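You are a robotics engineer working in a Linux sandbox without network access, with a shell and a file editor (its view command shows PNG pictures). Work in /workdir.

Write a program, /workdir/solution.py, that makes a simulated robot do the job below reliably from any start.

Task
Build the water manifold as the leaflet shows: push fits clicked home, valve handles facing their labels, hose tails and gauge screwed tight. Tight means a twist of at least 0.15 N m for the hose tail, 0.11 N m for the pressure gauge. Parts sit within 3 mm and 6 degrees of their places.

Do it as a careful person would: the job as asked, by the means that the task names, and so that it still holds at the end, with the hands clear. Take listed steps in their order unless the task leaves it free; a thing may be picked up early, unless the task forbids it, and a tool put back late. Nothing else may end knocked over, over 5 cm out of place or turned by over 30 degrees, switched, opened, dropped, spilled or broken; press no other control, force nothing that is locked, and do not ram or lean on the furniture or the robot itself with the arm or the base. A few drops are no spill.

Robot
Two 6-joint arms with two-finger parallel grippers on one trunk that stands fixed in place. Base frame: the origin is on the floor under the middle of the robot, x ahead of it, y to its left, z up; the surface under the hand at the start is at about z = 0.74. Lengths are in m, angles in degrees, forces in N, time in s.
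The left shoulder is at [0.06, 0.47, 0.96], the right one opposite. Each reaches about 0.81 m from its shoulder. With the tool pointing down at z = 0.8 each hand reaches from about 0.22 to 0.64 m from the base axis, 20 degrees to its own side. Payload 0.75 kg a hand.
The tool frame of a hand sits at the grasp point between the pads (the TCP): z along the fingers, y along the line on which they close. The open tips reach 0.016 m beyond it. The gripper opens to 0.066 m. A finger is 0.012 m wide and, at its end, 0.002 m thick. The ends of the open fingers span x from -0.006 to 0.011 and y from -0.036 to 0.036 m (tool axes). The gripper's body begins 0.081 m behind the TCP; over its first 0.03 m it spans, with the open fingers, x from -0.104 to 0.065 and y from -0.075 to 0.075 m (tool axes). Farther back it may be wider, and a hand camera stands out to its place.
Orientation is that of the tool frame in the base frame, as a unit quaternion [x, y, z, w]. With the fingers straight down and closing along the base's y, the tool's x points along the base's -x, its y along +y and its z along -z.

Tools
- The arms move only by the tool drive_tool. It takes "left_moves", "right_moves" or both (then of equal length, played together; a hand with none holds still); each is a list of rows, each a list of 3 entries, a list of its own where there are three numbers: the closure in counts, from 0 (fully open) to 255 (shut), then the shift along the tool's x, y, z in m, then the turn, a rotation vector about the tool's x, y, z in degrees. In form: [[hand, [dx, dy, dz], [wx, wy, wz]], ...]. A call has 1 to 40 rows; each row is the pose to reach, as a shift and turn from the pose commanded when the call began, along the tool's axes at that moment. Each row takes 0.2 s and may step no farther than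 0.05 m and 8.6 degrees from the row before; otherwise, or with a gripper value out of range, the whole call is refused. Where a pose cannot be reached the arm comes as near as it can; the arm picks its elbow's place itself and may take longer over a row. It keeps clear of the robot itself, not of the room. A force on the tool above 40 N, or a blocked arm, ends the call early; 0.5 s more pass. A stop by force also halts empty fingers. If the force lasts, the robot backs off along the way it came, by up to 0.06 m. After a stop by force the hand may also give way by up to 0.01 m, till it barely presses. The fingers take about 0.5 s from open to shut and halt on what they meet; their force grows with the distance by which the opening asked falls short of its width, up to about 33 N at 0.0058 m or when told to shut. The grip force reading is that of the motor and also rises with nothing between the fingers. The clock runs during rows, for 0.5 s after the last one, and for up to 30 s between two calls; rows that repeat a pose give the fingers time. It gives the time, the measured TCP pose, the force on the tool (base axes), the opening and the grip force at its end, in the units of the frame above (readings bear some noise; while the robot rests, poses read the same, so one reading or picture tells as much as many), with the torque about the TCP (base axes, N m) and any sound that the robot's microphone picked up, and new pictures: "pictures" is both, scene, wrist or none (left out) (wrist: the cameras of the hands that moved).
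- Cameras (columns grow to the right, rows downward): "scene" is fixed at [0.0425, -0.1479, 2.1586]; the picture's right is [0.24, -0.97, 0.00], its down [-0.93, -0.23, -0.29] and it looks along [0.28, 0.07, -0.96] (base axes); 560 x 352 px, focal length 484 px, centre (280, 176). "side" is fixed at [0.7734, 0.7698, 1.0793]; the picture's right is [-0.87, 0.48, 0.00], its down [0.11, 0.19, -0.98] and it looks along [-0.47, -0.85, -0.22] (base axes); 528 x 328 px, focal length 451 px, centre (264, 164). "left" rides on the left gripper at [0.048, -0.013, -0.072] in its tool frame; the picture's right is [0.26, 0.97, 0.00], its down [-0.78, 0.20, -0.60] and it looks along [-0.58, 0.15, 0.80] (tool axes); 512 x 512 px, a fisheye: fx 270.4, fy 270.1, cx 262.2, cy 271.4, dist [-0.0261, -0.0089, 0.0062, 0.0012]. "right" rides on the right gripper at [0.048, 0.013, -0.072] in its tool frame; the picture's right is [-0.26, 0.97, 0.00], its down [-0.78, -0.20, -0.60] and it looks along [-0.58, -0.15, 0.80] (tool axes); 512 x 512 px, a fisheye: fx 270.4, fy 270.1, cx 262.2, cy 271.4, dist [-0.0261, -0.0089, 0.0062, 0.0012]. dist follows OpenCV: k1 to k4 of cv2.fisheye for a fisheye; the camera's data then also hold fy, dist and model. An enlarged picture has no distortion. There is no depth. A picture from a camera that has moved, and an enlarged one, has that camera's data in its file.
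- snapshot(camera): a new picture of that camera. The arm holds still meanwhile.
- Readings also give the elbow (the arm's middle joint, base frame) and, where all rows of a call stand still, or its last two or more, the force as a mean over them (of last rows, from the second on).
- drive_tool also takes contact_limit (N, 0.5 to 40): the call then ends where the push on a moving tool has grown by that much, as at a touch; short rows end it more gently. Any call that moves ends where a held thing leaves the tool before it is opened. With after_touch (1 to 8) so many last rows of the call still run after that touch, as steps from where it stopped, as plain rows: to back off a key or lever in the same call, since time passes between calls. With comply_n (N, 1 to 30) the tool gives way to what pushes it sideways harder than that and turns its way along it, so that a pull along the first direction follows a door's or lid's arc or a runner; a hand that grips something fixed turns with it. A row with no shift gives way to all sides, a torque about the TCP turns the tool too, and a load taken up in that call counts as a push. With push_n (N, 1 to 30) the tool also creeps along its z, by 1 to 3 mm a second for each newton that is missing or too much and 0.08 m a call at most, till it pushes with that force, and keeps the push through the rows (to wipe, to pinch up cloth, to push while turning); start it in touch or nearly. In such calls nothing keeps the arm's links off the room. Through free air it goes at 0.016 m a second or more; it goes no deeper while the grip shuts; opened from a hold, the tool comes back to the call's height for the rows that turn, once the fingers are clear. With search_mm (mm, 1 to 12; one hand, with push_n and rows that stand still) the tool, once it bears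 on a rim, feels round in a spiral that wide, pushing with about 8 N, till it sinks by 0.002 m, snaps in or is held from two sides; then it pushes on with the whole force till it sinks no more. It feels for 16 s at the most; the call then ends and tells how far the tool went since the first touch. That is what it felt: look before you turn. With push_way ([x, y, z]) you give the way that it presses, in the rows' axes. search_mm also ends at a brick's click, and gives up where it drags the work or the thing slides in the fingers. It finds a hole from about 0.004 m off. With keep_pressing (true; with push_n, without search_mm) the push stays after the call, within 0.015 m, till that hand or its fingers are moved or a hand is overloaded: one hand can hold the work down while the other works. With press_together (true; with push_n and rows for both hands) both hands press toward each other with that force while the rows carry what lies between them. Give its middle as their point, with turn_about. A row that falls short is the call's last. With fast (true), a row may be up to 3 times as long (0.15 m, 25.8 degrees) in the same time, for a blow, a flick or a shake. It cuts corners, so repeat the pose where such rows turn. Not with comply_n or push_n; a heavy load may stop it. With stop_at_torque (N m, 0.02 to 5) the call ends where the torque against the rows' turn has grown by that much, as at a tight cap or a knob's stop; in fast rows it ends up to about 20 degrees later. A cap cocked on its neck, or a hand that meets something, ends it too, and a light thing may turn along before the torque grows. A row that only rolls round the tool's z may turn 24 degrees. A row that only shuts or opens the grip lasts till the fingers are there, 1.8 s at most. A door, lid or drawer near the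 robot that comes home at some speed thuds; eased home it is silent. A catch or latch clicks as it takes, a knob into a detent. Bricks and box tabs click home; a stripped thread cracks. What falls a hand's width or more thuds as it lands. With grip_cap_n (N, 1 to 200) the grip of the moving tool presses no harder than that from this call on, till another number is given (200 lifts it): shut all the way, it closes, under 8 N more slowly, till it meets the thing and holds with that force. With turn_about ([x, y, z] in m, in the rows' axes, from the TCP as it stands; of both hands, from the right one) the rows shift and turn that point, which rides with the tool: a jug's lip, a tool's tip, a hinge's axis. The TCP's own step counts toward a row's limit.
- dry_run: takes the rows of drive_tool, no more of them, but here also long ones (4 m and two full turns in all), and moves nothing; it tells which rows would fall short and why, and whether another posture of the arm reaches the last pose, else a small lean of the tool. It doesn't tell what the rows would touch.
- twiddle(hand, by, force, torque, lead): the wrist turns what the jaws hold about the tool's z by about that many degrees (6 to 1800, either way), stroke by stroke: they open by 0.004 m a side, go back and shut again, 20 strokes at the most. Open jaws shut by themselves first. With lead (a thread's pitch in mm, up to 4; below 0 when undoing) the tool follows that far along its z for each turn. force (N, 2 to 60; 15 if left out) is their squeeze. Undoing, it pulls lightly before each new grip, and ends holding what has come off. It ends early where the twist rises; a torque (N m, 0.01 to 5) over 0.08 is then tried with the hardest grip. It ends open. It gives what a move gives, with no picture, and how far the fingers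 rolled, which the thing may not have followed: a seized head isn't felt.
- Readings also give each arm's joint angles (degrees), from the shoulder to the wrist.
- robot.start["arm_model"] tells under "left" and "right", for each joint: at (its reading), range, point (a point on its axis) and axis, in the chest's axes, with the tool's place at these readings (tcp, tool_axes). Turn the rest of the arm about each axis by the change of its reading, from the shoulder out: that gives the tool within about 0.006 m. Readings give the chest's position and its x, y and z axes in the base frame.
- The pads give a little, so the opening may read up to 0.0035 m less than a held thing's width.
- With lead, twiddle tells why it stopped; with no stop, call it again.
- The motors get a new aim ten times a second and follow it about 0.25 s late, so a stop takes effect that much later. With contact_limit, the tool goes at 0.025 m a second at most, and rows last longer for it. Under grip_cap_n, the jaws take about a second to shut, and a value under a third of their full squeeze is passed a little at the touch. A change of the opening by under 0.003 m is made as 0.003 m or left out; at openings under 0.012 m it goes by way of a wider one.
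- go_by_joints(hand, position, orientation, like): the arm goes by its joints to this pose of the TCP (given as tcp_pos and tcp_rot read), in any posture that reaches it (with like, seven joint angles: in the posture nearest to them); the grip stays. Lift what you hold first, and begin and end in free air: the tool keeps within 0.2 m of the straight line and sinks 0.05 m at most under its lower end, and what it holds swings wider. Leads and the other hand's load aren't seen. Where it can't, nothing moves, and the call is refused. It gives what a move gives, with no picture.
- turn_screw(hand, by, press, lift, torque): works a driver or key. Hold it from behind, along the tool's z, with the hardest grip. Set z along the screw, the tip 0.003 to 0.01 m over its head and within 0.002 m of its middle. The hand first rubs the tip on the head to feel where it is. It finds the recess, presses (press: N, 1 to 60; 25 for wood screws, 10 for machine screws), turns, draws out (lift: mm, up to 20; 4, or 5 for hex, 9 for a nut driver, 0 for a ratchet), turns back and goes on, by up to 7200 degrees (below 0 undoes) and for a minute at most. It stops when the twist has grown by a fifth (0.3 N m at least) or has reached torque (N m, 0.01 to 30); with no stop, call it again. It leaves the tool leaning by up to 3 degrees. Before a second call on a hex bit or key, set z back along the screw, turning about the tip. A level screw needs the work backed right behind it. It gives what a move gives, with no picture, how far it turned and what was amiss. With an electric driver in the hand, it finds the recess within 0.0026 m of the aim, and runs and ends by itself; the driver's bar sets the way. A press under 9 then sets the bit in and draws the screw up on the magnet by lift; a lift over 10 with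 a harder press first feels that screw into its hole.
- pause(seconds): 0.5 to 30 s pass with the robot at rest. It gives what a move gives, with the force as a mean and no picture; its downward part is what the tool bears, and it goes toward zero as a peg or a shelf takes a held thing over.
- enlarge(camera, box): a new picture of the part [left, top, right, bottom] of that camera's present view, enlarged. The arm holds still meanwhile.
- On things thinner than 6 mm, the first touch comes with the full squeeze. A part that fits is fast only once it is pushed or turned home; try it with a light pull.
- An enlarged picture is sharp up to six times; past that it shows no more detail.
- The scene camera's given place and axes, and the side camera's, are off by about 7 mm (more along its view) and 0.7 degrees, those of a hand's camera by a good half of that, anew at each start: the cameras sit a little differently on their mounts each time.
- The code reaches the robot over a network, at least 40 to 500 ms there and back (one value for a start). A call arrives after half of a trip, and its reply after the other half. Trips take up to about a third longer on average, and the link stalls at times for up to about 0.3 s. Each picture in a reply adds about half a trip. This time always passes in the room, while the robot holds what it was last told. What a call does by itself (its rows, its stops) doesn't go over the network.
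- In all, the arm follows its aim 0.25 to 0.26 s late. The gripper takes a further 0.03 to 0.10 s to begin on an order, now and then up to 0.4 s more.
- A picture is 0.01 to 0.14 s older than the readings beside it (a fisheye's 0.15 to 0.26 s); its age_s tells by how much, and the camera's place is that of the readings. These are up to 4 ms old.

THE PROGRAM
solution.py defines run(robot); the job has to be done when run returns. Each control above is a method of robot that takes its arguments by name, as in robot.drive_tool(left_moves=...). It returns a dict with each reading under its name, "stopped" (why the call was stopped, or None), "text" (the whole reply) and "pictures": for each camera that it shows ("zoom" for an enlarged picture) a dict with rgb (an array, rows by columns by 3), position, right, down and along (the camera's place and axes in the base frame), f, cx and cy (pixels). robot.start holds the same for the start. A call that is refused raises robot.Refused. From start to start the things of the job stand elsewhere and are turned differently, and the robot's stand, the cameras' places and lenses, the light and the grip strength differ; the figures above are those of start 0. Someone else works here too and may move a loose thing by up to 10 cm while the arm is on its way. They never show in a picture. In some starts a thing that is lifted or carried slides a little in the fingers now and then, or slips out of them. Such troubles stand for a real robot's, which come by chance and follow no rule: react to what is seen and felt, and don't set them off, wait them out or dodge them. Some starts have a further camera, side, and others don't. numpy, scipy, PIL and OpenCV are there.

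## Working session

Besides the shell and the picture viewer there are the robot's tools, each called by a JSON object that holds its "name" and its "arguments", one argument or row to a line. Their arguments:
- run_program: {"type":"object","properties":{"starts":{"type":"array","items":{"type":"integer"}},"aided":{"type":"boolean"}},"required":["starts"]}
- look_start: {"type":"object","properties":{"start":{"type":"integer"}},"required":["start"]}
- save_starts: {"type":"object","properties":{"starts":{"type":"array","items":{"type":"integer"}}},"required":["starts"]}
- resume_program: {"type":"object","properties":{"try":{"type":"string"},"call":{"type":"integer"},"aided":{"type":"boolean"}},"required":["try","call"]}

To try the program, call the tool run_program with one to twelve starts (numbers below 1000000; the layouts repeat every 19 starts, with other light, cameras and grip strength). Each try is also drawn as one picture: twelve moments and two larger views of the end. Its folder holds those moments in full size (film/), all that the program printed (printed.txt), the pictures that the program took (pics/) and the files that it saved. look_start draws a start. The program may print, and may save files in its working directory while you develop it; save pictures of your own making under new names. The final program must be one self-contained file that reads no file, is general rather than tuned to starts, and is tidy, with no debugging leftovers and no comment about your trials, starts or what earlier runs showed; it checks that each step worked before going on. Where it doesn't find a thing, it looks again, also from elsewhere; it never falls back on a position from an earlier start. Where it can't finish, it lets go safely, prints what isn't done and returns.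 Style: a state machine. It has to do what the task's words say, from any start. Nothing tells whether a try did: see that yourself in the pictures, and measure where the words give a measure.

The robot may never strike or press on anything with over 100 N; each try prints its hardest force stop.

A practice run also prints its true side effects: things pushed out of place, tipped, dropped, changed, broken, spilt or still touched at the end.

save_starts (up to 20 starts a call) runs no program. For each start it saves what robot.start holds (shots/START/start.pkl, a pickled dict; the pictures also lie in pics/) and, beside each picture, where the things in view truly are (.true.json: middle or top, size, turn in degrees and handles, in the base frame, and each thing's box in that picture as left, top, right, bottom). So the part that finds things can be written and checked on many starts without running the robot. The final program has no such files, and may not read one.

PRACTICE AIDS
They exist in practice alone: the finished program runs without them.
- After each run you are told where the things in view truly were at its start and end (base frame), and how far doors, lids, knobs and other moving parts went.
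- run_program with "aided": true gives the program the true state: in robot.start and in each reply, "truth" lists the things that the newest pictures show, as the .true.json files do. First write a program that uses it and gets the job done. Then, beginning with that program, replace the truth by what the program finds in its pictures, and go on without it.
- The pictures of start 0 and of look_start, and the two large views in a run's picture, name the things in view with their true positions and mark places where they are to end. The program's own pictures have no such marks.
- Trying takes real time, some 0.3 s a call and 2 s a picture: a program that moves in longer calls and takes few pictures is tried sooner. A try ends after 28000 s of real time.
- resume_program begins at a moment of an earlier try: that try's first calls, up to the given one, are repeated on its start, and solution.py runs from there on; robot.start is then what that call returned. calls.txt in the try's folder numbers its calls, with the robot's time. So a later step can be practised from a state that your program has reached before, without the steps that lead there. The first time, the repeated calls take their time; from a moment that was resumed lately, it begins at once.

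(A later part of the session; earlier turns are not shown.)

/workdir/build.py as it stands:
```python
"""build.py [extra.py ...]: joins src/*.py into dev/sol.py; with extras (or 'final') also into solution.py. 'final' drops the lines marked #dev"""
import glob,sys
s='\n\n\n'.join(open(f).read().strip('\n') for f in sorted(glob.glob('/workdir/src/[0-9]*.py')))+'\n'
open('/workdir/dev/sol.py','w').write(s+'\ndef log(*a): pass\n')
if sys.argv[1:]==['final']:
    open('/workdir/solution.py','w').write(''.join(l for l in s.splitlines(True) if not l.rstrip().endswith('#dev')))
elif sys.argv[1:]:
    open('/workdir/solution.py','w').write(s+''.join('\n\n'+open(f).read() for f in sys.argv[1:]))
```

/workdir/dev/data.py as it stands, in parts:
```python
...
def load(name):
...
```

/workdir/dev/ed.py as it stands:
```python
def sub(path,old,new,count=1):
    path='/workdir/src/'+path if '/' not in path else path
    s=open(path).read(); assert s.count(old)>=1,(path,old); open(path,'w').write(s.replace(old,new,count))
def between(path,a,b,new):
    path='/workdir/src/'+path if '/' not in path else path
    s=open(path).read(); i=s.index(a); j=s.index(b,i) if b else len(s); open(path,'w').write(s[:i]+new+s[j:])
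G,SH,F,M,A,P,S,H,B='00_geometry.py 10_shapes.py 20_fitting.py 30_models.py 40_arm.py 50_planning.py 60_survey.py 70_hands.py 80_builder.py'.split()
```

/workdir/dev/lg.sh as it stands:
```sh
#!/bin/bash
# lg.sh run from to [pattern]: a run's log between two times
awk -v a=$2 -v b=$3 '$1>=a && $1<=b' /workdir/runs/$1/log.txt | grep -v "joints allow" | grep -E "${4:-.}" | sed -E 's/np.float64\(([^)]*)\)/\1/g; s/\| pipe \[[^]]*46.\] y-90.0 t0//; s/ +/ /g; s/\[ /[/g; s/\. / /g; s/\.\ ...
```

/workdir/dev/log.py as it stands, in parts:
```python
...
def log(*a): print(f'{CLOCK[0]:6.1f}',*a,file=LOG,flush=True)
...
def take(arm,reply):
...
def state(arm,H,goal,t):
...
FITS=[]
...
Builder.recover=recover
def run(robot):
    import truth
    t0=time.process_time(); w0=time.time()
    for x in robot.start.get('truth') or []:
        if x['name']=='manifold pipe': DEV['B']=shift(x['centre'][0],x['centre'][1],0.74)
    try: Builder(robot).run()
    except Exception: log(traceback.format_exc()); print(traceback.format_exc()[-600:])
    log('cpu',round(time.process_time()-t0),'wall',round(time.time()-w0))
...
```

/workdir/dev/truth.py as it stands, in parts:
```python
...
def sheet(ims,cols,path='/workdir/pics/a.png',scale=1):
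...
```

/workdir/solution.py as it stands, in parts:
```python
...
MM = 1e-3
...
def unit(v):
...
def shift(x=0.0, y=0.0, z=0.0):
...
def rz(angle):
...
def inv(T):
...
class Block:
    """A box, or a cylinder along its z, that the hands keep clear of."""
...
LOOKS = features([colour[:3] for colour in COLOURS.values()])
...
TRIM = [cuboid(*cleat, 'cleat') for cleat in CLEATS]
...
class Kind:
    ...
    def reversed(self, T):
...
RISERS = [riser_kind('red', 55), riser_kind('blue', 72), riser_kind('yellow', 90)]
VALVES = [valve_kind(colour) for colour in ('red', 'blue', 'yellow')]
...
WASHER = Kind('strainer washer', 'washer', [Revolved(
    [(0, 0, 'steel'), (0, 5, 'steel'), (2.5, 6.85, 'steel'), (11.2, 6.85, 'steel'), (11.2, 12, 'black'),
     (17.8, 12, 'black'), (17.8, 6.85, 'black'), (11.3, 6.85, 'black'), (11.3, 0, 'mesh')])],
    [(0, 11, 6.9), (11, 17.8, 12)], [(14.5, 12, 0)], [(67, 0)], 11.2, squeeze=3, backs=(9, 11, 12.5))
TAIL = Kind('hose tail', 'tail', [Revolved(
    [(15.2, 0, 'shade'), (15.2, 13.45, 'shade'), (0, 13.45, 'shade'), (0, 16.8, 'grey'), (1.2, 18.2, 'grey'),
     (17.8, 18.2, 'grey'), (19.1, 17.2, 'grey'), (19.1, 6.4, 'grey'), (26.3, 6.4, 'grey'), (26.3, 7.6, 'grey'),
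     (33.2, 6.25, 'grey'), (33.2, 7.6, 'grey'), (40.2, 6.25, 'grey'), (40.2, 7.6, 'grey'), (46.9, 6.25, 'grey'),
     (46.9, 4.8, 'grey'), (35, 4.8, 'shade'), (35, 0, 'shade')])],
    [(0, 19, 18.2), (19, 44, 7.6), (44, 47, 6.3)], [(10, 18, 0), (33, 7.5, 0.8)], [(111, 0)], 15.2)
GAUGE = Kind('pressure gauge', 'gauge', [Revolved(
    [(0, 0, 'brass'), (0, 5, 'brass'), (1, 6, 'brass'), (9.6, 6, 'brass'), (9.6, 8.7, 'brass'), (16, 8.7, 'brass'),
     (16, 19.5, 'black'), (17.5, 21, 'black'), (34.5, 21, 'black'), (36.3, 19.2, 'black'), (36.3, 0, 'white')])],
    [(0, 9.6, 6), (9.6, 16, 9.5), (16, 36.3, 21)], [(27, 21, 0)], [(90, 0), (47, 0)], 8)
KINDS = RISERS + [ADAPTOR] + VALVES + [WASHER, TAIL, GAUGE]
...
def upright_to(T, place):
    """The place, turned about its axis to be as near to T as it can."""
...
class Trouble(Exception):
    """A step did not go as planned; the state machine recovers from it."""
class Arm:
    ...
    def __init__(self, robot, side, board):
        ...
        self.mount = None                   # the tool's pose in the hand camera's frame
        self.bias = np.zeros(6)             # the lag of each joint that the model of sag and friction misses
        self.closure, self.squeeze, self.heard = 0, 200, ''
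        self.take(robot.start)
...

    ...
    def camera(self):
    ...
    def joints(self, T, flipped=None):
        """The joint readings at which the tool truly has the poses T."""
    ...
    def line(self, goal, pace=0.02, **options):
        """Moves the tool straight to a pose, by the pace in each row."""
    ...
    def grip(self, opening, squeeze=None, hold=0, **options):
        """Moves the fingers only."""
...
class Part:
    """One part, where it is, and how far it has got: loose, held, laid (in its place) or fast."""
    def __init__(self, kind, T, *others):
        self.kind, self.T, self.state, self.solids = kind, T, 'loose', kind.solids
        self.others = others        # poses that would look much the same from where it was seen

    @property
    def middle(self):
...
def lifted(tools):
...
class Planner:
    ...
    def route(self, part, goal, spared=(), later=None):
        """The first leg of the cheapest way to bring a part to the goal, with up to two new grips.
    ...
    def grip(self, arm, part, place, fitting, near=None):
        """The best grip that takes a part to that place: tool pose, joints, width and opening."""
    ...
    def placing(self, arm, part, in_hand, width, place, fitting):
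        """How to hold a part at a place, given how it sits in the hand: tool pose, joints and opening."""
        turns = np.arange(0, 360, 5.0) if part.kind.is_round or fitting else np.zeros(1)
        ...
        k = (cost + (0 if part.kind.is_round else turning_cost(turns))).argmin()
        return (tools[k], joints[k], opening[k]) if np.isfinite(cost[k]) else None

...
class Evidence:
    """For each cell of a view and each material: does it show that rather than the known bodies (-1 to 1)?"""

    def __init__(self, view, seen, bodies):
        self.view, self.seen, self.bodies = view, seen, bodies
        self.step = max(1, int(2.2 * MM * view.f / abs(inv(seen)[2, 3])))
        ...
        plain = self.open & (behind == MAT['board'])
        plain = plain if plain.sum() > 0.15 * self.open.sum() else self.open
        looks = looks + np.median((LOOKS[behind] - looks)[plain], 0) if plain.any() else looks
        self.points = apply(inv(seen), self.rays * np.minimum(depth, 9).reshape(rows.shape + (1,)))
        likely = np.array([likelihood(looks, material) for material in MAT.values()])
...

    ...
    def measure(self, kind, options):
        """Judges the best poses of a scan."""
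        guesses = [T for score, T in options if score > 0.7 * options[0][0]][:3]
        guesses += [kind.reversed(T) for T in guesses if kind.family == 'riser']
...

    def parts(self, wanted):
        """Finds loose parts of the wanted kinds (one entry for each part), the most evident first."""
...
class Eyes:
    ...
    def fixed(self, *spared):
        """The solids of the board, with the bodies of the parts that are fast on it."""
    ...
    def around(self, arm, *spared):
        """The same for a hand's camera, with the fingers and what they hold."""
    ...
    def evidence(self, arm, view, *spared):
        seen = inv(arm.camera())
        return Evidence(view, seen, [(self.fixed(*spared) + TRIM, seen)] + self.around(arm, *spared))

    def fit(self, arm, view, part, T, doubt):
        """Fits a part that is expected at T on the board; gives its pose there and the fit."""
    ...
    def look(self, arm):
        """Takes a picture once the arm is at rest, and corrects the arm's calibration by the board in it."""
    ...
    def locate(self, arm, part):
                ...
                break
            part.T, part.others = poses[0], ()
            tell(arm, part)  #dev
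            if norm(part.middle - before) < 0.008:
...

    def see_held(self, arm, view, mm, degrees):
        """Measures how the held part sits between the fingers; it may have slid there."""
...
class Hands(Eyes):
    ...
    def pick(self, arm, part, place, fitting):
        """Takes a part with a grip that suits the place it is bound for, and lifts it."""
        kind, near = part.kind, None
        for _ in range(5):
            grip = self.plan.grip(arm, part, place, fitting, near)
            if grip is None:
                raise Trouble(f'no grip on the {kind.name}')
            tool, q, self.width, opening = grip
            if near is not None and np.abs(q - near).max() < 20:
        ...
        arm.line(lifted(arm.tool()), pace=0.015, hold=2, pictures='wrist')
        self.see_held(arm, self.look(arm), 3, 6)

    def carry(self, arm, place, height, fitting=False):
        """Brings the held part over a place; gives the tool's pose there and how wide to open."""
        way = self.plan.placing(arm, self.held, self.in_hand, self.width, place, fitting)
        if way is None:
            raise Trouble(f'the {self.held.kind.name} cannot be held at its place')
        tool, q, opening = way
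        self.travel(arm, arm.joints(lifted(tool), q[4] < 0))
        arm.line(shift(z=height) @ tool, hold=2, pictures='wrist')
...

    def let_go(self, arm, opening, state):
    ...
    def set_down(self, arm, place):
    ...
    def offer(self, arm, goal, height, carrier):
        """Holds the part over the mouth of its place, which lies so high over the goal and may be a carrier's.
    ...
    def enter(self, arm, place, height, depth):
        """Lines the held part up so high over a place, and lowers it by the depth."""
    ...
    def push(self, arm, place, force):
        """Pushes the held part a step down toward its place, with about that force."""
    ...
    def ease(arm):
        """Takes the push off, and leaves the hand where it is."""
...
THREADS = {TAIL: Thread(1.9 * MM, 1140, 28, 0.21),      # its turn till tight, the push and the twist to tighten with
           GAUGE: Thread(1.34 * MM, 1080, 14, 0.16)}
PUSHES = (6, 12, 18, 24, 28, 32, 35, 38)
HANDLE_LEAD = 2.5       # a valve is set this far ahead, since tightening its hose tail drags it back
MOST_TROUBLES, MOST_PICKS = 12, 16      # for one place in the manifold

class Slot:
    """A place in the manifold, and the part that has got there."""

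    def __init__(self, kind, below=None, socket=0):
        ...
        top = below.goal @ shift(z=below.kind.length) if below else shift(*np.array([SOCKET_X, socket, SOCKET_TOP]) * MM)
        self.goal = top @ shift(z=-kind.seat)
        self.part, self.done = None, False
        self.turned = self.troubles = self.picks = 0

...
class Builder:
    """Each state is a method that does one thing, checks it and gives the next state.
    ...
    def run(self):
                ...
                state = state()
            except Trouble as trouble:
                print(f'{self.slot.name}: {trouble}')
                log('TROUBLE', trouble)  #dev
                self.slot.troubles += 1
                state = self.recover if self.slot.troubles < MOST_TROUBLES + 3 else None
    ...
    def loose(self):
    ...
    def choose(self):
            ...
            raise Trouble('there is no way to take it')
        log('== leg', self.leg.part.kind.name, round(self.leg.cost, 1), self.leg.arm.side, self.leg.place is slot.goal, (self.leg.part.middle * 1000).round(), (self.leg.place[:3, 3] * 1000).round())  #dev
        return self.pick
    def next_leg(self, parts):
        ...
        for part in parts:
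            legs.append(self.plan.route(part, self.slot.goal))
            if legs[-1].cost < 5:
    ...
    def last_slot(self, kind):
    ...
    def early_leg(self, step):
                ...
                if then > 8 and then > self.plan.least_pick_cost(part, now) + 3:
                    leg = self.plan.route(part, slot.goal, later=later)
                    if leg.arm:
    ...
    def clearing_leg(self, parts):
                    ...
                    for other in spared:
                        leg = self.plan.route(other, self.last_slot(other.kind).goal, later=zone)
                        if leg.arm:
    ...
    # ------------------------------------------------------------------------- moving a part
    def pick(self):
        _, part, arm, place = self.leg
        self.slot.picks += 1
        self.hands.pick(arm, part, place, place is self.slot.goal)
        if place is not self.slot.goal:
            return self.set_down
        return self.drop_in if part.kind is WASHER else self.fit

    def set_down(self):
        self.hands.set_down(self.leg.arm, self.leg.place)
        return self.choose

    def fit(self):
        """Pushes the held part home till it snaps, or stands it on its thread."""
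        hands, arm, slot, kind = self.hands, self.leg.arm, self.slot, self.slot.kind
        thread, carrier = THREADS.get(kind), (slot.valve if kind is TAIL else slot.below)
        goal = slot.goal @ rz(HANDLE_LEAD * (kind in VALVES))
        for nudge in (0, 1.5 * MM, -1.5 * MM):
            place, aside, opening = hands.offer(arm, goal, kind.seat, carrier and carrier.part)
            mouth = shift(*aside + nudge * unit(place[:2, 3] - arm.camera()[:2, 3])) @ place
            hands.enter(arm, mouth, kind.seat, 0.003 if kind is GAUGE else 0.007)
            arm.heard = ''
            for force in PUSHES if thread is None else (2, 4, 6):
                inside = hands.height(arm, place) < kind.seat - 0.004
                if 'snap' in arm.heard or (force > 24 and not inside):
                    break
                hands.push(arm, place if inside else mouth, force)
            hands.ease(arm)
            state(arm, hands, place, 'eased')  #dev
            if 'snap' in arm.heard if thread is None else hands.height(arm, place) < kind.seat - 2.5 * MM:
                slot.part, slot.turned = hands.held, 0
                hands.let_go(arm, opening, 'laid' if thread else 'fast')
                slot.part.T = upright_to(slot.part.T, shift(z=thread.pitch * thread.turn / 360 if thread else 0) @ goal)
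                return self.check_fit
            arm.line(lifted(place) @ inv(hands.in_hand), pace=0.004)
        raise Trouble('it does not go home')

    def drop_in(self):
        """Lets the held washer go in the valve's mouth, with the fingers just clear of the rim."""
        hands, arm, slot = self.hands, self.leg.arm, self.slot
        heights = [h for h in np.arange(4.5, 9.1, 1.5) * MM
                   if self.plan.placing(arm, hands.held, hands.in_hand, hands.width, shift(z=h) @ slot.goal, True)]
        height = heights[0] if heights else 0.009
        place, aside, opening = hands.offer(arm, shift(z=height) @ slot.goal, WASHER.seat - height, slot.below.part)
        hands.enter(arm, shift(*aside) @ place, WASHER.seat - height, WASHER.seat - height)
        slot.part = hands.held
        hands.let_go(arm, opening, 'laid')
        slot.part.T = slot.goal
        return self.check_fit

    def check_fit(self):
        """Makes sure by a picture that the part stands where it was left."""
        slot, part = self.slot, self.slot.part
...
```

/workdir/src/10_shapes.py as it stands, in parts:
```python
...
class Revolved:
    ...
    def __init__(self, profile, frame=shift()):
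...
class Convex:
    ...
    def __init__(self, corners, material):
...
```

```bash
cd /workdir && ls runs | tail -12 && for s in 2 3 5 7 9 11; do echo "== $s"; grep -E "TROUBLE|cpu|Error" runs/023_start$s/log.txt | cut -c1-120 | head -12; done
```

```text
022_start2005
022_start2006
022_start2007
022_start2009
022_start2010
022_start2013
023_start11
023_start2
023_start3
023_start5
023_start7
023_start9
== 2
 446.4 TROUBLE there is no way to take it
 452.7 TROUBLE there is no way to take it
 452.7 TROUBLE there is no way to take it
 498.5 TROUBLE there is no way to take it
 505.0 TROUBLE there is no way to take it
 505.0 TROUBLE there is no way to take it
 505.0 TROUBLE there is no way to take it
 505.0 TROUBLE there is no way to take it
 505.0 TROUBLE there is no way to take it
 505.0 TROUBLE there is no way to take it
 505.0 TROUBLE there is no way to take it
 505.0 TROUBLE there is no way to take it
== 3
 609.6 TROUBLE there is no way to take it
 618.1 TROUBLE there is no way to take it
 618.1 TROUBLE there is no way to take it
 618.1 TROUBLE there is no way to take it
 618.1 TROUBLE there is no way to take it
 618.1 TROUBLE there is no way to take it
 618.1 TROUBLE there is no way to take it
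 618.1 TROUBLE there is no way to take it
 618.1 TROUBLE there is no way to take it
 618.1 TROUBLE there is no way to take it
 618.1 TROUBLE there is no way to take it
 618.1 TROUBLE there is no way to take it
== 5
IndexError: list index out of range
  63.5 cpu 22 wall 98
== 7
 500.6 TROUBLE there is no way to take it
 515.4 TROUBLE there is no way to take it
 515.4 TROUBLE there is no way to take it
 515.4 TROUBLE there is no way to take it
 515.4 TROUBLE there is no way to take it
 515.4 TROUBLE there is no way to take it
 515.4 TROUBLE there is no way to take it
 515.4 TROUBLE there is no way to take it
 515.4 TROUBLE there is no way to take it
 515.4 TROUBLE there is no way to take it
 515.4 TROUBLE there is no way to take it
 515.4 TROUBLE there is no way to take it
== 9
  50.5 TROUBLE no grip on the red riser
 522.9 TROUBLE there is no way to take it
 531.3 TROUBLE there is no way to take it
 531.3 TROUBLE there is no way to take it
 531.3 TROUBLE there is no way to take it
 531.3 TROUBLE there is no way to take it
 531.3 TROUBLE there is no way to take it
 531.3 TROUBLE there is no way to take it
 531.3 TROUBLE there is no way to take it
 531.3 TROUBLE there is no way to take it
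 531.3 TROUBLE there is no way to take it
 531.3 TROUBLE there is no way to take it
== 11
 595.3 TROUBLE the strainer washer is not where it was seen
 678.4 TROUBLE there is no way to take it
 693.5 TROUBLE there is no way to take it
 693.5 TROUBLE there is no way to take it
 766.8 TROUBLE there is no way to take it
 774.0 TROUBLE there is no way to take it
 774.0 TROUBLE there is no way to take it
 774.0 TROUBLE there is no way to take it
 774.0 TROUBLE there is no way to take it
 774.0 TROUBLE there is no way to take it
 774.0 TROUBLE there is no way to take it
 774.0 TROUBLE there is no way to take it
```

```bash
cd /workdir && for s in 2 3 5 7 9 11; do echo "== $s"; grep -E "locate red riser|heard" runs/023_start$s/log.txt | sed -E 's/np.float64\(([^)]*)\)/\1/g' | cut -c1-150 | head -8; done
```

```text
== 2
  54.8 locate red riser [(1.51, 0.83), (1.45, 0.78), (1.42, 0.78)] 0.68 [ 0.9 -0.1  1.6] [-0.  -0.   0.3]
  78.9   TEXT heard: snap
 115.3   TEXT heard: snap
 152.8   TEXT heard: snap
 185.4   TEXT heard: snap
 229.3   TEXT heard: snap
 300.1   TEXT heard: snap
 377.4   TEXT heard: snap
== 3
  69.6 locate red riser [(1.43, 0.83), (1.26, 0.71), (1.2, 0.67)] 0.6 [-0.  -0.1  1.6] [-0.   0.   0.2]
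  99.6   TEXT heard: snap
 142.1   TEXT heard: snap
 183.4   TEXT heard: snap
 225.2   TEXT heard: snap
 276.8   TEXT heard: snap
 354.8   TEXT heard: snap
 469.4   TEXT heard: snap
== 5
  63.5 locate red riser [(-0.83, 0.22), (-0.87, 0.22), (-1.06, 0.09)] -1.05 [-0.6  3.1 -0. ] [  0.5   0.1 -21.6]
== 7
  51.6 locate red riser [(1.44, 0.81), (1.23, 0.69), (1.22, 0.7)] 0.63 [-0.9  0.1  1.8] [-0.1 -0.9 -0.4]
  74.0   TEXT heard: snap
 105.8   TEXT heard: snap
 137.4   TEXT heard: snap
 177.0   TEXT heard: snap
 219.8   TEXT heard: snap
 294.8   TEXT heard: snap
 409.1   TEXT heard: snap
== 9
  50.5 locate red riser [(1.56, 0.92), (1.53, 0.91), (1.51, 0.92), (1.23, 0.58)] 0.66 [-0.4  0.8  0.5] [  3.4  -4.4 178.9]
  69.5 locate red riser [(1.3, 0.64), (1.22, 0.62)] 0.66 [0.2 0.1 0.8] [-0.2 -0.1 -0.3]
  89.5 locate red riser [(1.19, 0.68), (1.0, 0.56)] 0.51 [-3.1 -1.8  1.2] [-0.   0.3  0.3]
  93.3 locate red riser [(1.46, 0.74), (1.23, 0.59)] 0.72 [ 0.5  0.4 -0.3] [ 0.  -0.3  0. ]
 115.6   TEXT heard: snap
 146.3   TEXT heard: snap
 178.8   TEXT heard: snap
 213.7   TEXT heard: snap
== 11
 111.7 locate red riser [(1.67, 0.92), (1.49, 0.77), (1.46, 0.77)] 0.75 [0.7 0.  1.3] [-0.1 -0.7 -0.3]
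 193.6   TEXT heard: snap
 262.1   TEXT heard: snap
 299.1   TEXT heard: snap
 341.7   TEXT heard: snap
 394.0   TEXT heard: snap
 475.5   TEXT heard: snap
 547.1   TEXT heard: snap
```

```bash
cd /workdir && cat src/20_fitting.py; bash dev/lg.sh 023_start5 40 70 | tail -20
```

```text
# ---------------------------------------------------------------- fitting shapes to pictures
def features(rgb):
    """Red and blue against green, and brightness: logarithms, so that light cancels in a contrast."""
    log = np.log(np.asarray(rgb, np.float32) + 12)
    r, g, b = log[..., 0], log[..., 1], log[..., 2]
    return np.stack([r - g, b - g, 0.1 * (r + g + b)], -1)


LOOKS = features([colour[:3] for colour in COLOURS.values()])


def lookup(image, uv):
    flat = (uv.reshape(-1, 2) - 0.5).astype(np.float32)
    rows = np.resize(flat, (len(flat) // 1024 + 1, 1024, 2))
    values = cv2.remap(image, rows, None, cv2.INTER_LINEAR, borderMode=cv2.BORDER_REPLICATE)
    return values.reshape(rows.shape[0] * 1024, -1)[:len(flat)].reshape(uv.shape[:-1] + (-1,))


class View:
    """A picture with its camera's optics."""

    def __init__(self, picture):
        self.rgb = picture['rgb']
        self.size = np.array(self.rgb.shape[1::-1])
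        self.f = picture['f']
        self.focal = np.array([self.f, picture.get('fy', self.f)])
        self.centre = np.array([picture['cx'], picture['cy']])
        self.fisheye = np.array(picture['dist']) if picture.get('model') == 'fisheye' else None
        u, _, v = np.linalg.svd(np.array([picture[k] for k in ('right', 'down', 'along')], float).T)
        self.stated = pose(u @ v, picture['position'])
        self.blurred = {}

    def bend(self, angle):
        k, a = self.fisheye, np.minimum(angle, 1.3) ** 2
        return 1 + a * (k[0] + a * (k[1] + a * (k[2] + a * k[3])))

    def project(self, points):
        if self.fisheye is None:
            return self.centre + self.focal * points[..., :2] / np.maximum(points[..., 2:], 1e-4)
        r = np.maximum(np.hypot(points[..., :1], points[..., 1:2]), 1e-12)
        angle = np.arctan2(r, points[..., 2:])
        return self.centre + self.focal * points[..., :2] * (angle * self.bend(angle) / r)

    def rays(self, uv):
        xy = (uv - self.centre) / self.focal
        if self.fisheye is None:
            return unit(np.concatenate([xy, np.ones_like(xy[..., :1])], -1))
        angle = r = np.maximum(np.hypot(xy[..., :1], xy[..., 1:]), 1e-12)
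        for _ in range(4):
            angle = r / self.bend(angle)
        return np.concatenate([xy / r * np.sin(angle), np.cos(angle)], -1)

    def smooth(self, sigma):
        """The colours and the features of the picture, blurred."""
        if sigma not in self.blurred:
            if sigma > 1.2:
                rgb, look = self.smooth(1.2)
                self.blurred[sigma] = rgb, cv2.GaussianBlur(look, (0, 0), sigma)
            else:
                rgb = cv2.GaussianBlur(self.rgb.astype(np.float32), (0, 0), sigma)
                self.blurred[sigma] = rgb, features(rgb)
        return self.blurred[sigma]

    def shows(self, uv, margin=4):
        u, v = uv[..., 0], uv[..., 1]
        ok = (u > margin) & (v > margin) & (u < self.size[0] - margin) & (v < self.size[1] - margin)
        if self.fisheye is not None:
            ok &= np.hypot(u - self.centre[0], v - self.centre[1]) < 1.06 * self.f - margin
        return ok


class Edges:
    """The edges of a body that a view should show, with the contrast expected across each."""

    def __init__(self, view, solids, T, others, pitch=5.0, most=1000):
        eye = inv(T)[:3, 3]
        lines = [s.outline(eye, pitch * max(norm(s.centre - eye) - 0.4 * s.size, 0.08) / view.f)
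                 for s in solids]
        points, tangent = (np.vstack(column) for column in zip(*lines))
        seen = apply(T, points)
        uv, far = view.project(seen), norm(seen, axis=1)
        bodies = [(solids, T)] + list(others)
        i = np.flatnonzero(view.shows(uv) & (seen[:, 2] > 0.01))
        i = i[np.linspace(0, len(i) - 1, min(len(i), 4 * most)).astype(int)]
        i = i[cast(bodies, seen[i] / far[i, None])[0] > far[i] - 0.6 * MM]
        i = i[np.linspace(0, len(i) - 1, min(len(i), 2 * most)).astype(int)]
        along = view.project(apply(T, points[i] + 1e-4 * tangent[i])) - uv[i]
        across = unit(along[:, ::-1] * [1, -1] + 1e-12)
        beside = cast(bodies, view.rays(np.vstack([uv[i] + 1.5 * across, uv[i] - 1.5 * across])))
        (da, db), (ma, mb), (na, nb) = (np.split(column, 2) for column in beside)
        da, db = np.minimum(da, 9), np.minimum(db, 9)
        keep = (ma != mb) | (np.abs(da - db) > 0.004 + 0.02 * far[i]) | ((na * nb).sum(1) < 0.75)
        keep &= np.abs(np.minimum(da, db) - far[i]) < 0.005 + 8 * far[i] / view.f
        keep &= norm(along, axis=1) > 0.25e-4 * view.f / far[i]
        if np.all(solids[0].mat == MAT['finger']):
            keep &= (points[i, 2] > -0.03) & (np.minimum(ma, mb) == MAT['unknown'])
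            ma, mb = (np.where(m == MAT['unknown'], MAT['white'], m) for m in (ma, mb))
        else:
            keep &= (ma != MAT['finger']) & (mb != MAT['finger'])
        self.view, self.points, self.across = view, points[i][keep], across[keep]
        contrast = LOOKS[ma[keep]] - LOOKS[mb[keep]]
        self.strength = norm(contrast, axis=1)
        self.signed = (np.minimum(ma, mb)[keep] > 0) & (self.strength > 0.07)
        self.way = unit(contrast + 1e-9)

    def place(self, T):
        """The edges' pixels, and how these move with a small motion of the body."""
        steps = np.vstack([np.zeros(3), 1e-5 * np.eye(3)])
        uv = self.view.project(apply(T, self.points[:, None] + steps))
        moves = np.swapaxes(uv[:, 1:] - uv[:, :1], 1, 2) / 1e-5
        return uv[:, 0], np.concatenate([moves, np.cross(self.points[:, None], moves)], 2)

    def match(self, contrast):
        """How well measured contrasts (edges by trials by features) suit the expected ones, 0 to 1."""
        size = np.sqrt(np.einsum('ijk,ijk->ij', contrast, contrast)) + 1e-6
        part = (contrast @ self.way[:, :, None].astype(np.float32))[..., 0]
        signed = np.maximum(part, 0) * (0.3 + 0.7 * (part / size) ** 2)
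        scale = np.clip(0.35 * self.strength, 0.04, 0.3)[:, None].astype(np.float32)
        return np.where(self.signed[:, None], signed / (signed + scale), 0.6 * size / (size + 0.1))

    def candidates(self, T, reach):
        """Up to three edges of the picture across each model edge: offsets in pixels and their worth."""
        uv = self.view.project(apply(T, self.points))
        s = np.arange(-reach - 2, reach + 2.01, 0.5)
        line = uv[:, None] + s[:, None] * self.across[:, None]
        aside = self.across[:, None, ::-1] * [1.3, -1.3]
        colours, looks = (sum(lookup(image, line + k * aside) for k in (-1, 0, 1)) / 3
                          for image in self.view.smooth(0.8))
        worth = self.match(looks[:, 6:] - looks[:, :-6])[:, 1:-1]
        slope = norm(colours[:, 2:] - colours[:, :-2], axis=2)[:, 2:-2]
        before, here, after = slope[:, :-2], slope[:, 1:-1], slope[:, 2:]
        worth = worth * ((here >= before) & (here > after)) * here / (here + 1.5)
        offset = s[4:-4] + 0.25 * (after - before) / np.maximum(2 * here - before - after, 1e-6)
        best = np.argsort(-worth, axis=1)[:, :3]
        return uv, np.take_along_axis(offset, best, 1), np.take_along_axis(worth, best, 1)


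class Fit:
    """A body's pose in the camera's frame, its covariance, and the share of its edges that were found."""

    def __init__(self, T, cov, share, count):
        self.T, self.cov, self.share, self.count = T, cov, share, count


def search(views, solids, T, cov, others=(), rounds=6, trials=300):
    """Coarse alignment: draws poses from the prior and narrows in on those that suit the pictures."""
    random = np.random.default_rng(1)
    sets = [e for e in (Edges(v, solids, T, others, 8, 130) for v in views) if len(e.points) > 4]
    if not sets:
        return T
    placed = [e.place(T) for e in sets]
    prior = np.linalg.inv(cov)
    mean, wide = np.zeros(6), cov
    for k in range(rounds):
        d = mean + random.standard_normal((trials * (3 if k == 0 else 1), 6)) @ np.linalg.cholesky(wide).T
        d[0] = mean
        score, total = 0, 0
        for e, (uv, J) in zip(sets, placed):
            blur = np.sqrt(((J @ wide) * J).sum() / len(J) / 2)
            sigma = min((1.2, 2.0, 3.0, 4.5), key=lambda s: abs(s - 0.3 * blur))
            look, across = e.view.smooth(sigma)[1], (1.4 * sigma * e.across[:, None]).astype(np.float32)
            at = (uv[:, None] + (J @ d.T).transpose(0, 2, 1)).astype(np.float32)
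            contrast = lookup(look, at + across) - lookup(look, at - across)
            score = score + (e.match(contrast) * e.view.shows(at)).sum(0)
            total += len(uv)
        score = score / total - 0.002 * ((d @ prior) * d).sum(1)
        elite = d[np.argsort(-score)[:trials // 15]]
        mean = elite[:6].mean(0)
        wide = 0.7 * np.cov(elite.T) + 0.15 * wide
    return T @ twist(elite[0])


def refine(views, solids, T, cov, others=(), start=None, reaches=(7, 3), pitch=5.0):
    """Fine alignment on the pictures' edges, with the prior (T, cov)."""
    prior, now = np.linalg.inv(cov), T if start is None else start
    info, found, count = prior, 0, 0
    for reach in reaches:
        sets = [e for e in (Edges(v, solids, now, others, pitch) for v in views) if len(e.points) > 4]
        if not sets:
            break
        seen = [e.candidates(now, reach) for e in sets]
        for sigma in np.geomspace(0.6 * reach, max(0.7, 0.15 * reach), 5):
            info, pull, found, count = prior.copy(), -prior @ untwist(inv(T) @ now), 0, 0
            for e, (origin, offset, worth) in zip(sets, seen):
                uv, J = e.place(now)
                miss = offset - ((uv - origin) * e.across).sum(1)[:, None]
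                weight = worth * np.exp(-0.25 * (miss / sigma) ** 2)
                i = np.arange(len(uv)), weight.argmax(1)
                miss, weight, J = miss[i], weight[i], np.einsum('ni,nik->nk', e.across, J)
                info += J.T @ (J * weight[:, None]) * 0.3
                pull += J.T @ (weight * miss) * 0.3
                votes = np.where(e.signed, 1, 0.4)
                found += np.minimum(weight / np.where(e.signed, 0.3, 0.15), 1) @ votes
                count += votes.sum()
            now = now @ twist(np.linalg.solve(info, pull))
    return Fit(now, np.linalg.inv(info), found / max(count, 1), count)


def align(views, solids, T, cov, others=()):
    return refine(views, solids, T, cov, others, search(views, solids, T, cov, others))


 45.0 mount right [0.99, 0.99, 0.99, 0.99, 0.99] [2.2 0.4 -1.9] [0 -0.1 0.1]
 45.0 look right align 0.74 892 [3 -23.6 -0.2] [-0.4 0.7 2 ]
 49.0 look right align 0.81 1611 [-0.6 1.3 0.8] [-0.1 -0.1 -0.2]
 53.9 look right align 0.84 1230 [-0.6 -0.8 1.2] [-0.2 0.2 0.2]
 53.9 calibrated right [0.09 0.19 -0.47 -0.71 -0.03 -1.5 ]
 53.9 ## choose red riser
 53.9 == leg red riser 2.8 left True [-172 92 25] [12 128 62]
 53.9 ## pick red riser
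 63.5 look left refine 0.79 833 [-0.4 -0 -0.8] [-0.2 0 -0.1]
 63.5 locate red riser [(-0.83, 0.22), (-0.87, 0.22), (-1.06, 0.09)] -1.05 [-0.6 3.1 -0 ] [0.5 0.1 -21.6]
 63.5 Traceback (most recent call last):
 63.5 cpu 22 wall 98
```

```bash
cd /workdir && PYTHONPATH=dev python - <<'EOF'
from ed import *
# 1 target
sub(B,"""        self.goal = top @ shift(z=-kind.seat)
""","""        self.goal = top @ shift(z=-kind.seat)
        self.target = self.goal @ shift(z=WASHER_DROP * (kind is WASHER)) @ rz(HANDLE_LEAD * (kind in VALVES))
""")
sub(B,'''    """A place in the manifold, and the part that has got there."""''','''    """A place in the manifold: where its part ends (goal), where the hand brings it (target), and that part."""''')
sub(B,"MOST_TROUBLES, MOST_PICKS","WASHER_DROP = 6 * MM    # a washer's seat lies so deep that the fingers let it go this far above\nMOST_TROUBLES, MOST_PICKS")
s=open('src/'+B).read()
s=s.replace("self.leg.place is slot.goal","self.leg.place is slot.target").replace("self.plan.route(part, self.slot.goal","self.plan.route(part, self.slot.target").replace("self.plan.route(part, slot.goal","self.plan.route(part, slot.target").replace("self.last_slot(other.kind).goal","self.last_slot(other.kind).target")
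open('src/'+B,'w').write(s)
between(B,"    def pick(self):","    def set_down(self):",'''    def pick(self):
        _, part, arm, place = self.leg
        self.slot.picks += 1
        if not self.hands.pick(arm, part, place, place is self.slot.target):
            return self.choose
        if place is not self.slot.target:
            return self.set_down
        return self.drop_in if part.kind is WASHER else self.fit

''')
between(B,"    def fit(self):","    def check_fit(self):",'''    def fit(self):
        """Pushes the held part home till it snaps, or stands it on its thread."""
        hands, arm, slot, kind, part = self.hands, self.leg.arm, self.slot, self.slot.kind, self.leg.part
        thread, carrier = THREADS.get(kind), (slot.valve if kind is TAIL else slot.below)
        for nudge in (0, 1.5 * MM, -1.5 * MM):
            place, aside, opening = hands.offer(arm, slot.target, kind.seat, carrier and carrier.part)
            mouth = shift(*aside + nudge * unit(place[:2, 3] - arm.camera()[:2, 3])) @ place
            hands.enter(arm, mouth, kind.seat, 0.003 if kind is GAUGE else 0.007)
            arm.heard = ''
            for force in PUSHES if thread is None else (2, 4, 6):
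                inside = hands.height(arm, place) < kind.seat - 0.004
                if 'snap' in arm.heard or (force > 24 and not inside):
                    break
                hands.push(arm, place if inside else mouth, force)
            hands.ease(arm)
            height = hands.height(arm, place)
            state(arm, hands, place, 'eased')  #dev
            if 'snap' in arm.heard if thread is None else height < kind.seat - 2.5 * MM:
                slot.part, slot.turned = part, 0
                hands.let_go(arm, opening, 'laid' if thread else 'fast')
                part.T = upright_to(part.T, shift(z=thread.pitch * thread.turn / 360 if thread else 0) @ slot.goal)
                return self.check_fit
            arm.line(lifted(place) @ inv(hands.in_hand), pace=0.004)
            if kind is RISERS[0] and height < 0.004:        # its band is so near its middle that its ends look alike
                hands.in_hand, part.tried = kind.reversed(hands.in_hand), True
                raise Trouble('it does not snap in with this end')
        raise Trouble('it does not go home')

    def drop_in(self):
        """Lets the held washer go in the valve's mouth, with the fingers just clear of the rim."""
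        hands, arm, slot = self.hands, self.leg.arm, self.slot
        height = min(WASHER_DROP + np.array([-1.5, 0, 1.5, 3]) * MM, key=lambda h: h / MM + self.plan.placing(
            arm, hands.held, hands.in_hand, hands.width, shift(z=h) @ slot.goal, True)[0])
        place, aside, opening = hands.offer(arm, shift(z=height) @ slot.goal, WASHER.seat - height, slot.below.part)
        hands.enter(arm, shift(*aside) @ place, WASHER.seat - height, WASHER.seat - height)
        slot.part = hands.held
        hands.let_go(arm, opening, 'laid')
        slot.part.T = slot.goal
        return self.check_fit

''')
sub(P,'''given how it sits in the hand: tool pose, joints and opening."""''','''given how it sits in the hand: cost, tool pose, joints and opening."""''')
sub(P,"        return (tools[k], joints[k], opening[k]) if np.isfinite(cost[k]) else None","        return cost[k], tools[k], joints[k], opening[k]")
sub(H,"""        way = self.plan.placing(arm, self.held, self.in_hand, self.width, place, fitting)
        if way is None:
            raise Trouble(f'the {self.held.kind.name} cannot be held at its place')
        tool, q, opening = way
""","""        cost, tool, q, opening = self.plan.placing(arm, self.held, self.in_hand, self.width, place, fitting)
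        if np.isinf(cost):
            raise Trouble(f'the {self.held.kind.name} cannot be held at its place')
""")
# 2
sub(S,"score > 0.7 * options[0][0]]","score >= options[0][0] - 0.3 * abs(options[0][0])]")
# 3
sub(S,"    def __init__(self, view, seen, bodies):\n","    def __init__(self, view, seen, bodies, tint=None):\n")
sub(S,'''does it show that rather than the known bodies (-1 to 1)?"""''','''does it show that rather than the known bodies (-1 to 1)?

    The camera's tint is taken from the board; where little of that shows, an earlier one is used."""''')
sub(S,"""        plain = plain if plain.sum() > 0.15 * self.open.sum() else self.open
        looks = looks + np.median((LOOKS[behind] - looks)[plain], 0) if plain.any() else looks
""","""        ample = plain.sum() > 0.15 * self.open.sum()
        self.tint = np.median((looks - LOOKS[behind])[plain if ample else self.open], 0) if ample or tint is None else tint
        looks = looks - self.tint
""")
sub(H,"""        return Evidence(view, seen, [(self.fixed(*spared) + TRIM, seen)] + self.around(arm, *spared))
""","""        evidence = Evidence(view, seen, [(self.fixed(*spared) + TRIM, seen)] + self.around(arm, *spared), arm.tint)
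        arm.tint = evidence.tint
        return evidence
""")
sub(A,"        self.bias = np.zeros(6) ","        self.tint = None                    # that camera's colour cast\n        self.bias = np.zeros(6) ")
# 4
sub(P,"        self.others = others        # poses that would look much the same from where it was seen\n","        self.others = others        # poses that would look much the same from where it was seen\n        self.tried = False          # whether a try at its socket has shown which end is which\n")
sub(H,"""            part.T, part.others = poses[0], ()
""","""            swapped = part.tried and poses[0][:3, 2] @ part.T[:3, 2] < 0
            part.T, part.others = kind.reversed(poses[0]) if swapped else poses[0], ()
""")
# 5
sub(H,'''        """Takes a part with a grip that suits the place it is bound for, and lifts it."""''','''        """Takes a part with a grip that suits the place it is bound for, and lifts it.

        Gives False if a close look shows that it lies otherwise, so that there is no such grip."""''')
sub(H,"""                raise Trouble(f'no grip on the {kind.name}')
            tool, q, self.width""","""                return False
            tool, q, self.width""")
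sub(H,"""        self.see_held(arm, self.look(arm), 3, 6)
""","""        self.see_held(arm, self.look(arm), 3, 6)
        return True
""")
sub(B,"""            except Trouble as trouble:
                print(f'{self.slot.name}: {trouble}')
                log('TROUBLE', trouble)  #dev
""","""            except (Trouble, self.robot.Refused, ValueError, IndexError) as trouble:
                print(f'{self.slot.name}: {trouble}')
                log('TROUBLE', trouble if isinstance(trouble, Trouble) else traceback.format_exc())  #dev
""")
EOF
grep -n "placing(" src/* dev/t3[3-7].py | cut -c1-140; python build.py dev/log.py; python -c "import ast;ast.parse(open('solution.py').read())"; sed -n 1,40p src/10_shapes.py
```

```text
src/50_planning.py:294:    def placing(self, arm, part, in_hand, width, place, fitting):
src/70_hands.py:249:        cost, tool, q, opening = self.plan.placing(arm, self.held, self.in_hand, self.width, place, fitting)
src/80_builder.py:249:        height = min(WASHER_DROP + np.array([-1.5, 0, 1.5, 3]) * MM, key=lambda h: h / MM + self.plan.placing(
dev/t36.py:12:            tool2,q2,o=plan.placing(arm,p,ih,w,leg.place,leg.place is slot.goal)
# ------------------------------------------------------------------------------------ shapes
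COLOURS = dict(     # red, green, blue, and how far the hue and the brightness vary
    unknown=(120, 120, 120, 0.01, 0.01), finger=(14, 14, 14, 0.01, 0.01),
    table=(175, 177, 157, 0.022, 0.05), board=(138, 106, 68, 0.04, 0.07), wood=(188, 148, 94, 0.05, 0.08),
    cleat=(140, 88, 52, 0.08, 0.1), hole=(70, 53, 34, 0.07, 0.12), pvc=(90, 46, 26, 0.17, 0.15),
    bore=(26, 16, 12, 0.15, 0.15), red=(165, 35, 32, 0.3, 0.15), blue=(46, 90, 155, 0.22, 0.16),
    yellow=(209, 175, 50, 0.2, 0.13), white=(230, 229, 224, 0.05, 0.07), grey=(140, 139, 131, 0.03, 0.1),
    shade=(48, 48, 44, 0.06, 0.2), black=(22, 20, 17, 0.11, 0.16), brass=(130, 96, 32, 0.15, 0.15),
    steel=(155, 152, 140, 0.06, 0.14), paper=(186, 178, 160, 0.025, 0.06), mesh=(205, 205, 198, 0.05, 0.16))
MAT = {name: i for i, name in enumerate(COLOURS)}


class Revolved:
    """A solid of revolution about its own z. The profile runs from the bottom over the
    outside to the top: (z, r, material of the stretch that ends here), in mm."""

    def __init__(self, profile, frame=shift()):
        self.profile, self.frame, self.back = profile, frame, np.linalg.inv(frame)
        self.z, self.r = (np.array([p[k] for p in profile], float) * MM for k in (0, 1))
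        self.mat = np.array([MAT[p[2]] for p in profile[1:]])
        self.centre = apply(frame, [0, 0, (self.z.min() + self.z.max()) / 2])
        self.size = np.hypot(np.ptp(self.z) / 2, self.r.max())
        dz, dr = np.diff(self.z), np.diff(self.r)
        self.flat = np.abs(dz) < 1e-7
        self.slope = dr / np.where(self.flat, 1, dz)
        self.normal = unit(np.stack([dz, -dr], 1))

    def moved(self, T):
        return Revolved(self.profile, T @ self.frame)

    def hit(self, eye, rays):
        o, d = apply(self.back, eye), rays @ self.back[:3, :3].T
        k, z0, z1, r0, r1 = self.slope, self.z[:-1], self.z[1:], self.r[:-1], self.r[1:]
        dz = d[:, 2:] + 1e-12
        ro = r0 + k * (o[2] - z0)
        a = (d[:, :1] ** 2 + d[:, 1:2] ** 2) - (k * dz) ** 2 + 1e-14
        b = (d[:, :2] @ o[:2])[:, None] - ro * k * dz
        disc = b * b - a * (o[0] ** 2 + o[1] ** 2 - ro * ro)
        root = np.sqrt(np.maximum(disc, 0))
        best = np.full(a.shape, np.inf)
```

```bash
cd /workdir && grep -h " cpu " runs/023_start*/log.txt; head -5 runs/023_start2/calls.txt | cut -c1-150; wc -l runs/023_start2/calls.txt; free -m; nproc; du -sh runs; df -h /workdir | tail -1
```

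```text
 774.0 cpu 230 wall 1501
 505.0 cpu 145 wall 949
 618.1 cpu 208 wall 1234
  63.5 cpu 22 wall 98
 515.4 cpu 437 wall 1609
 531.3 cpu 192 wall 1111
1 2.8 s go_by_joints
2 4.7 s go_by_joints
3 4.8 s snapshot
4 5.2 s enlarge
5 5.4 s enlarge
403 runs/023_start2/calls.txt
               total        used        free      shared  buff/cache   available
Mem:            3984         338        3670          13         200        3646
Swap:              0           0           0
2
2.1G	runs
/dev/vda        252G  3.9G   78G   5% /
```

```bash
cd /workdir && python - <<'EOF'
s=open('dev/log.py').read()
i=s.index('def run(robot):')
s=s[:i]+'''class Counted:
    """counts the calls, so that a checkpoint knows where to resume"""
    def __init__(self,robot): self._r=robot; self.start=robot.start; self.Refused=robot.Refused; self.n=0
    def __getattr__(self,name):
        f=getattr(self._r,name)
        def g(**k): r=f(**k); self.n+=1; return r
        return g
_choose=Builder.choose
def choose(b):
    done=sum(s.done for s in b.slots)
    if done!=DEV.get('done') and all(a.mount is not None for a in b.arms):
        DEV['done']=done; P=b.plan.parts
        st=dict(parts=[(p.kind.name,p.T,p.state,p.others) for p in P],slots=[(P.index(s.part) if s.part else None,s.done,s.turned) for s in b.slots],
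            arms=[{k:v for k,v in vars(a).items() if k not in('robot','reply')} for a in b.arms],leaflet=[(x.frame,x.half) for x in b.plan.leaflet],sightings=b.sightings,
            start={k:v for k,v in b.robot.start.items()},B=DEV.get('B'),n=b.robot.n)
        st['start']['pictures']={k:{} for k in st['start']['pictures']}
        pickle.dump(st,open(f'ck{done}.pkl','wb')); log('CHECKPOINT',done,'call',b.robot.n)
    return _choose(b)
Builder.choose=choose
def resumed(robot,path):
    st=pickle.load(open(path,'rb')); now=robot.pause(seconds=0.5); robot.start=dict(st['start']); robot.n+=st['n']; b=Builder(robot); own={k.name:k for k in KINDS}
    for n,T,state,others in st['parts']: p=Part(own[n],T,*others); p.state=state; b.plan.parts.append(p)
    for s,(i,done,turned) in zip(b.slots,st['slots']): s.part,s.done,s.turned=None if i is None else b.plan.parts[i],done,turned
    for a,v in zip(b.arms,st['arms']): vars(a).update(v); a.take(now)
    b.plan.leaflet=[Block(f,h) for f,h in st['leaflet']]; b.sightings=st['sightings']; b.start=b.choose; b.vetted=set(b.loose())
    if st['B'] is not None: DEV['B']=st['B']
    return b
def run(robot):
    import truth,os
    t0=time.process_time(); w0=time.time(); robot=Counted(robot)
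    for x in robot.start.get('truth') or []:
        if x['name']=='manifold pipe': DEV['B']=shift(x['centre'][0],x['centre'][1],0.74)
    try: (resumed(robot,open('/workdir/dev/RESUME').read().strip()) if robot.start.get('t',1)>1 else Builder(robot)).run()
    except Exception: log(traceback.format_exc()); print(traceback.format_exc()[-600:])
    log('cpu',round(time.process_time()-t0),'wall',round(time.time()-w0))
    pickle.dump(CALLS,open('calls.pkl','wb'))
    if FITS: truth.sheet(FITS,4,'fits.png',0.6)
'''
open('dev/log.py','w').write(s)
EOF
sed -i 's/tool2,q2,o=plan.placing/_,tool2,q2,o=plan.placing/' dev/t36.py
python build.py dev/log.py && python -c "import ast;ast.parse(open('solution.py').read())"
```

```text
(no output)
```

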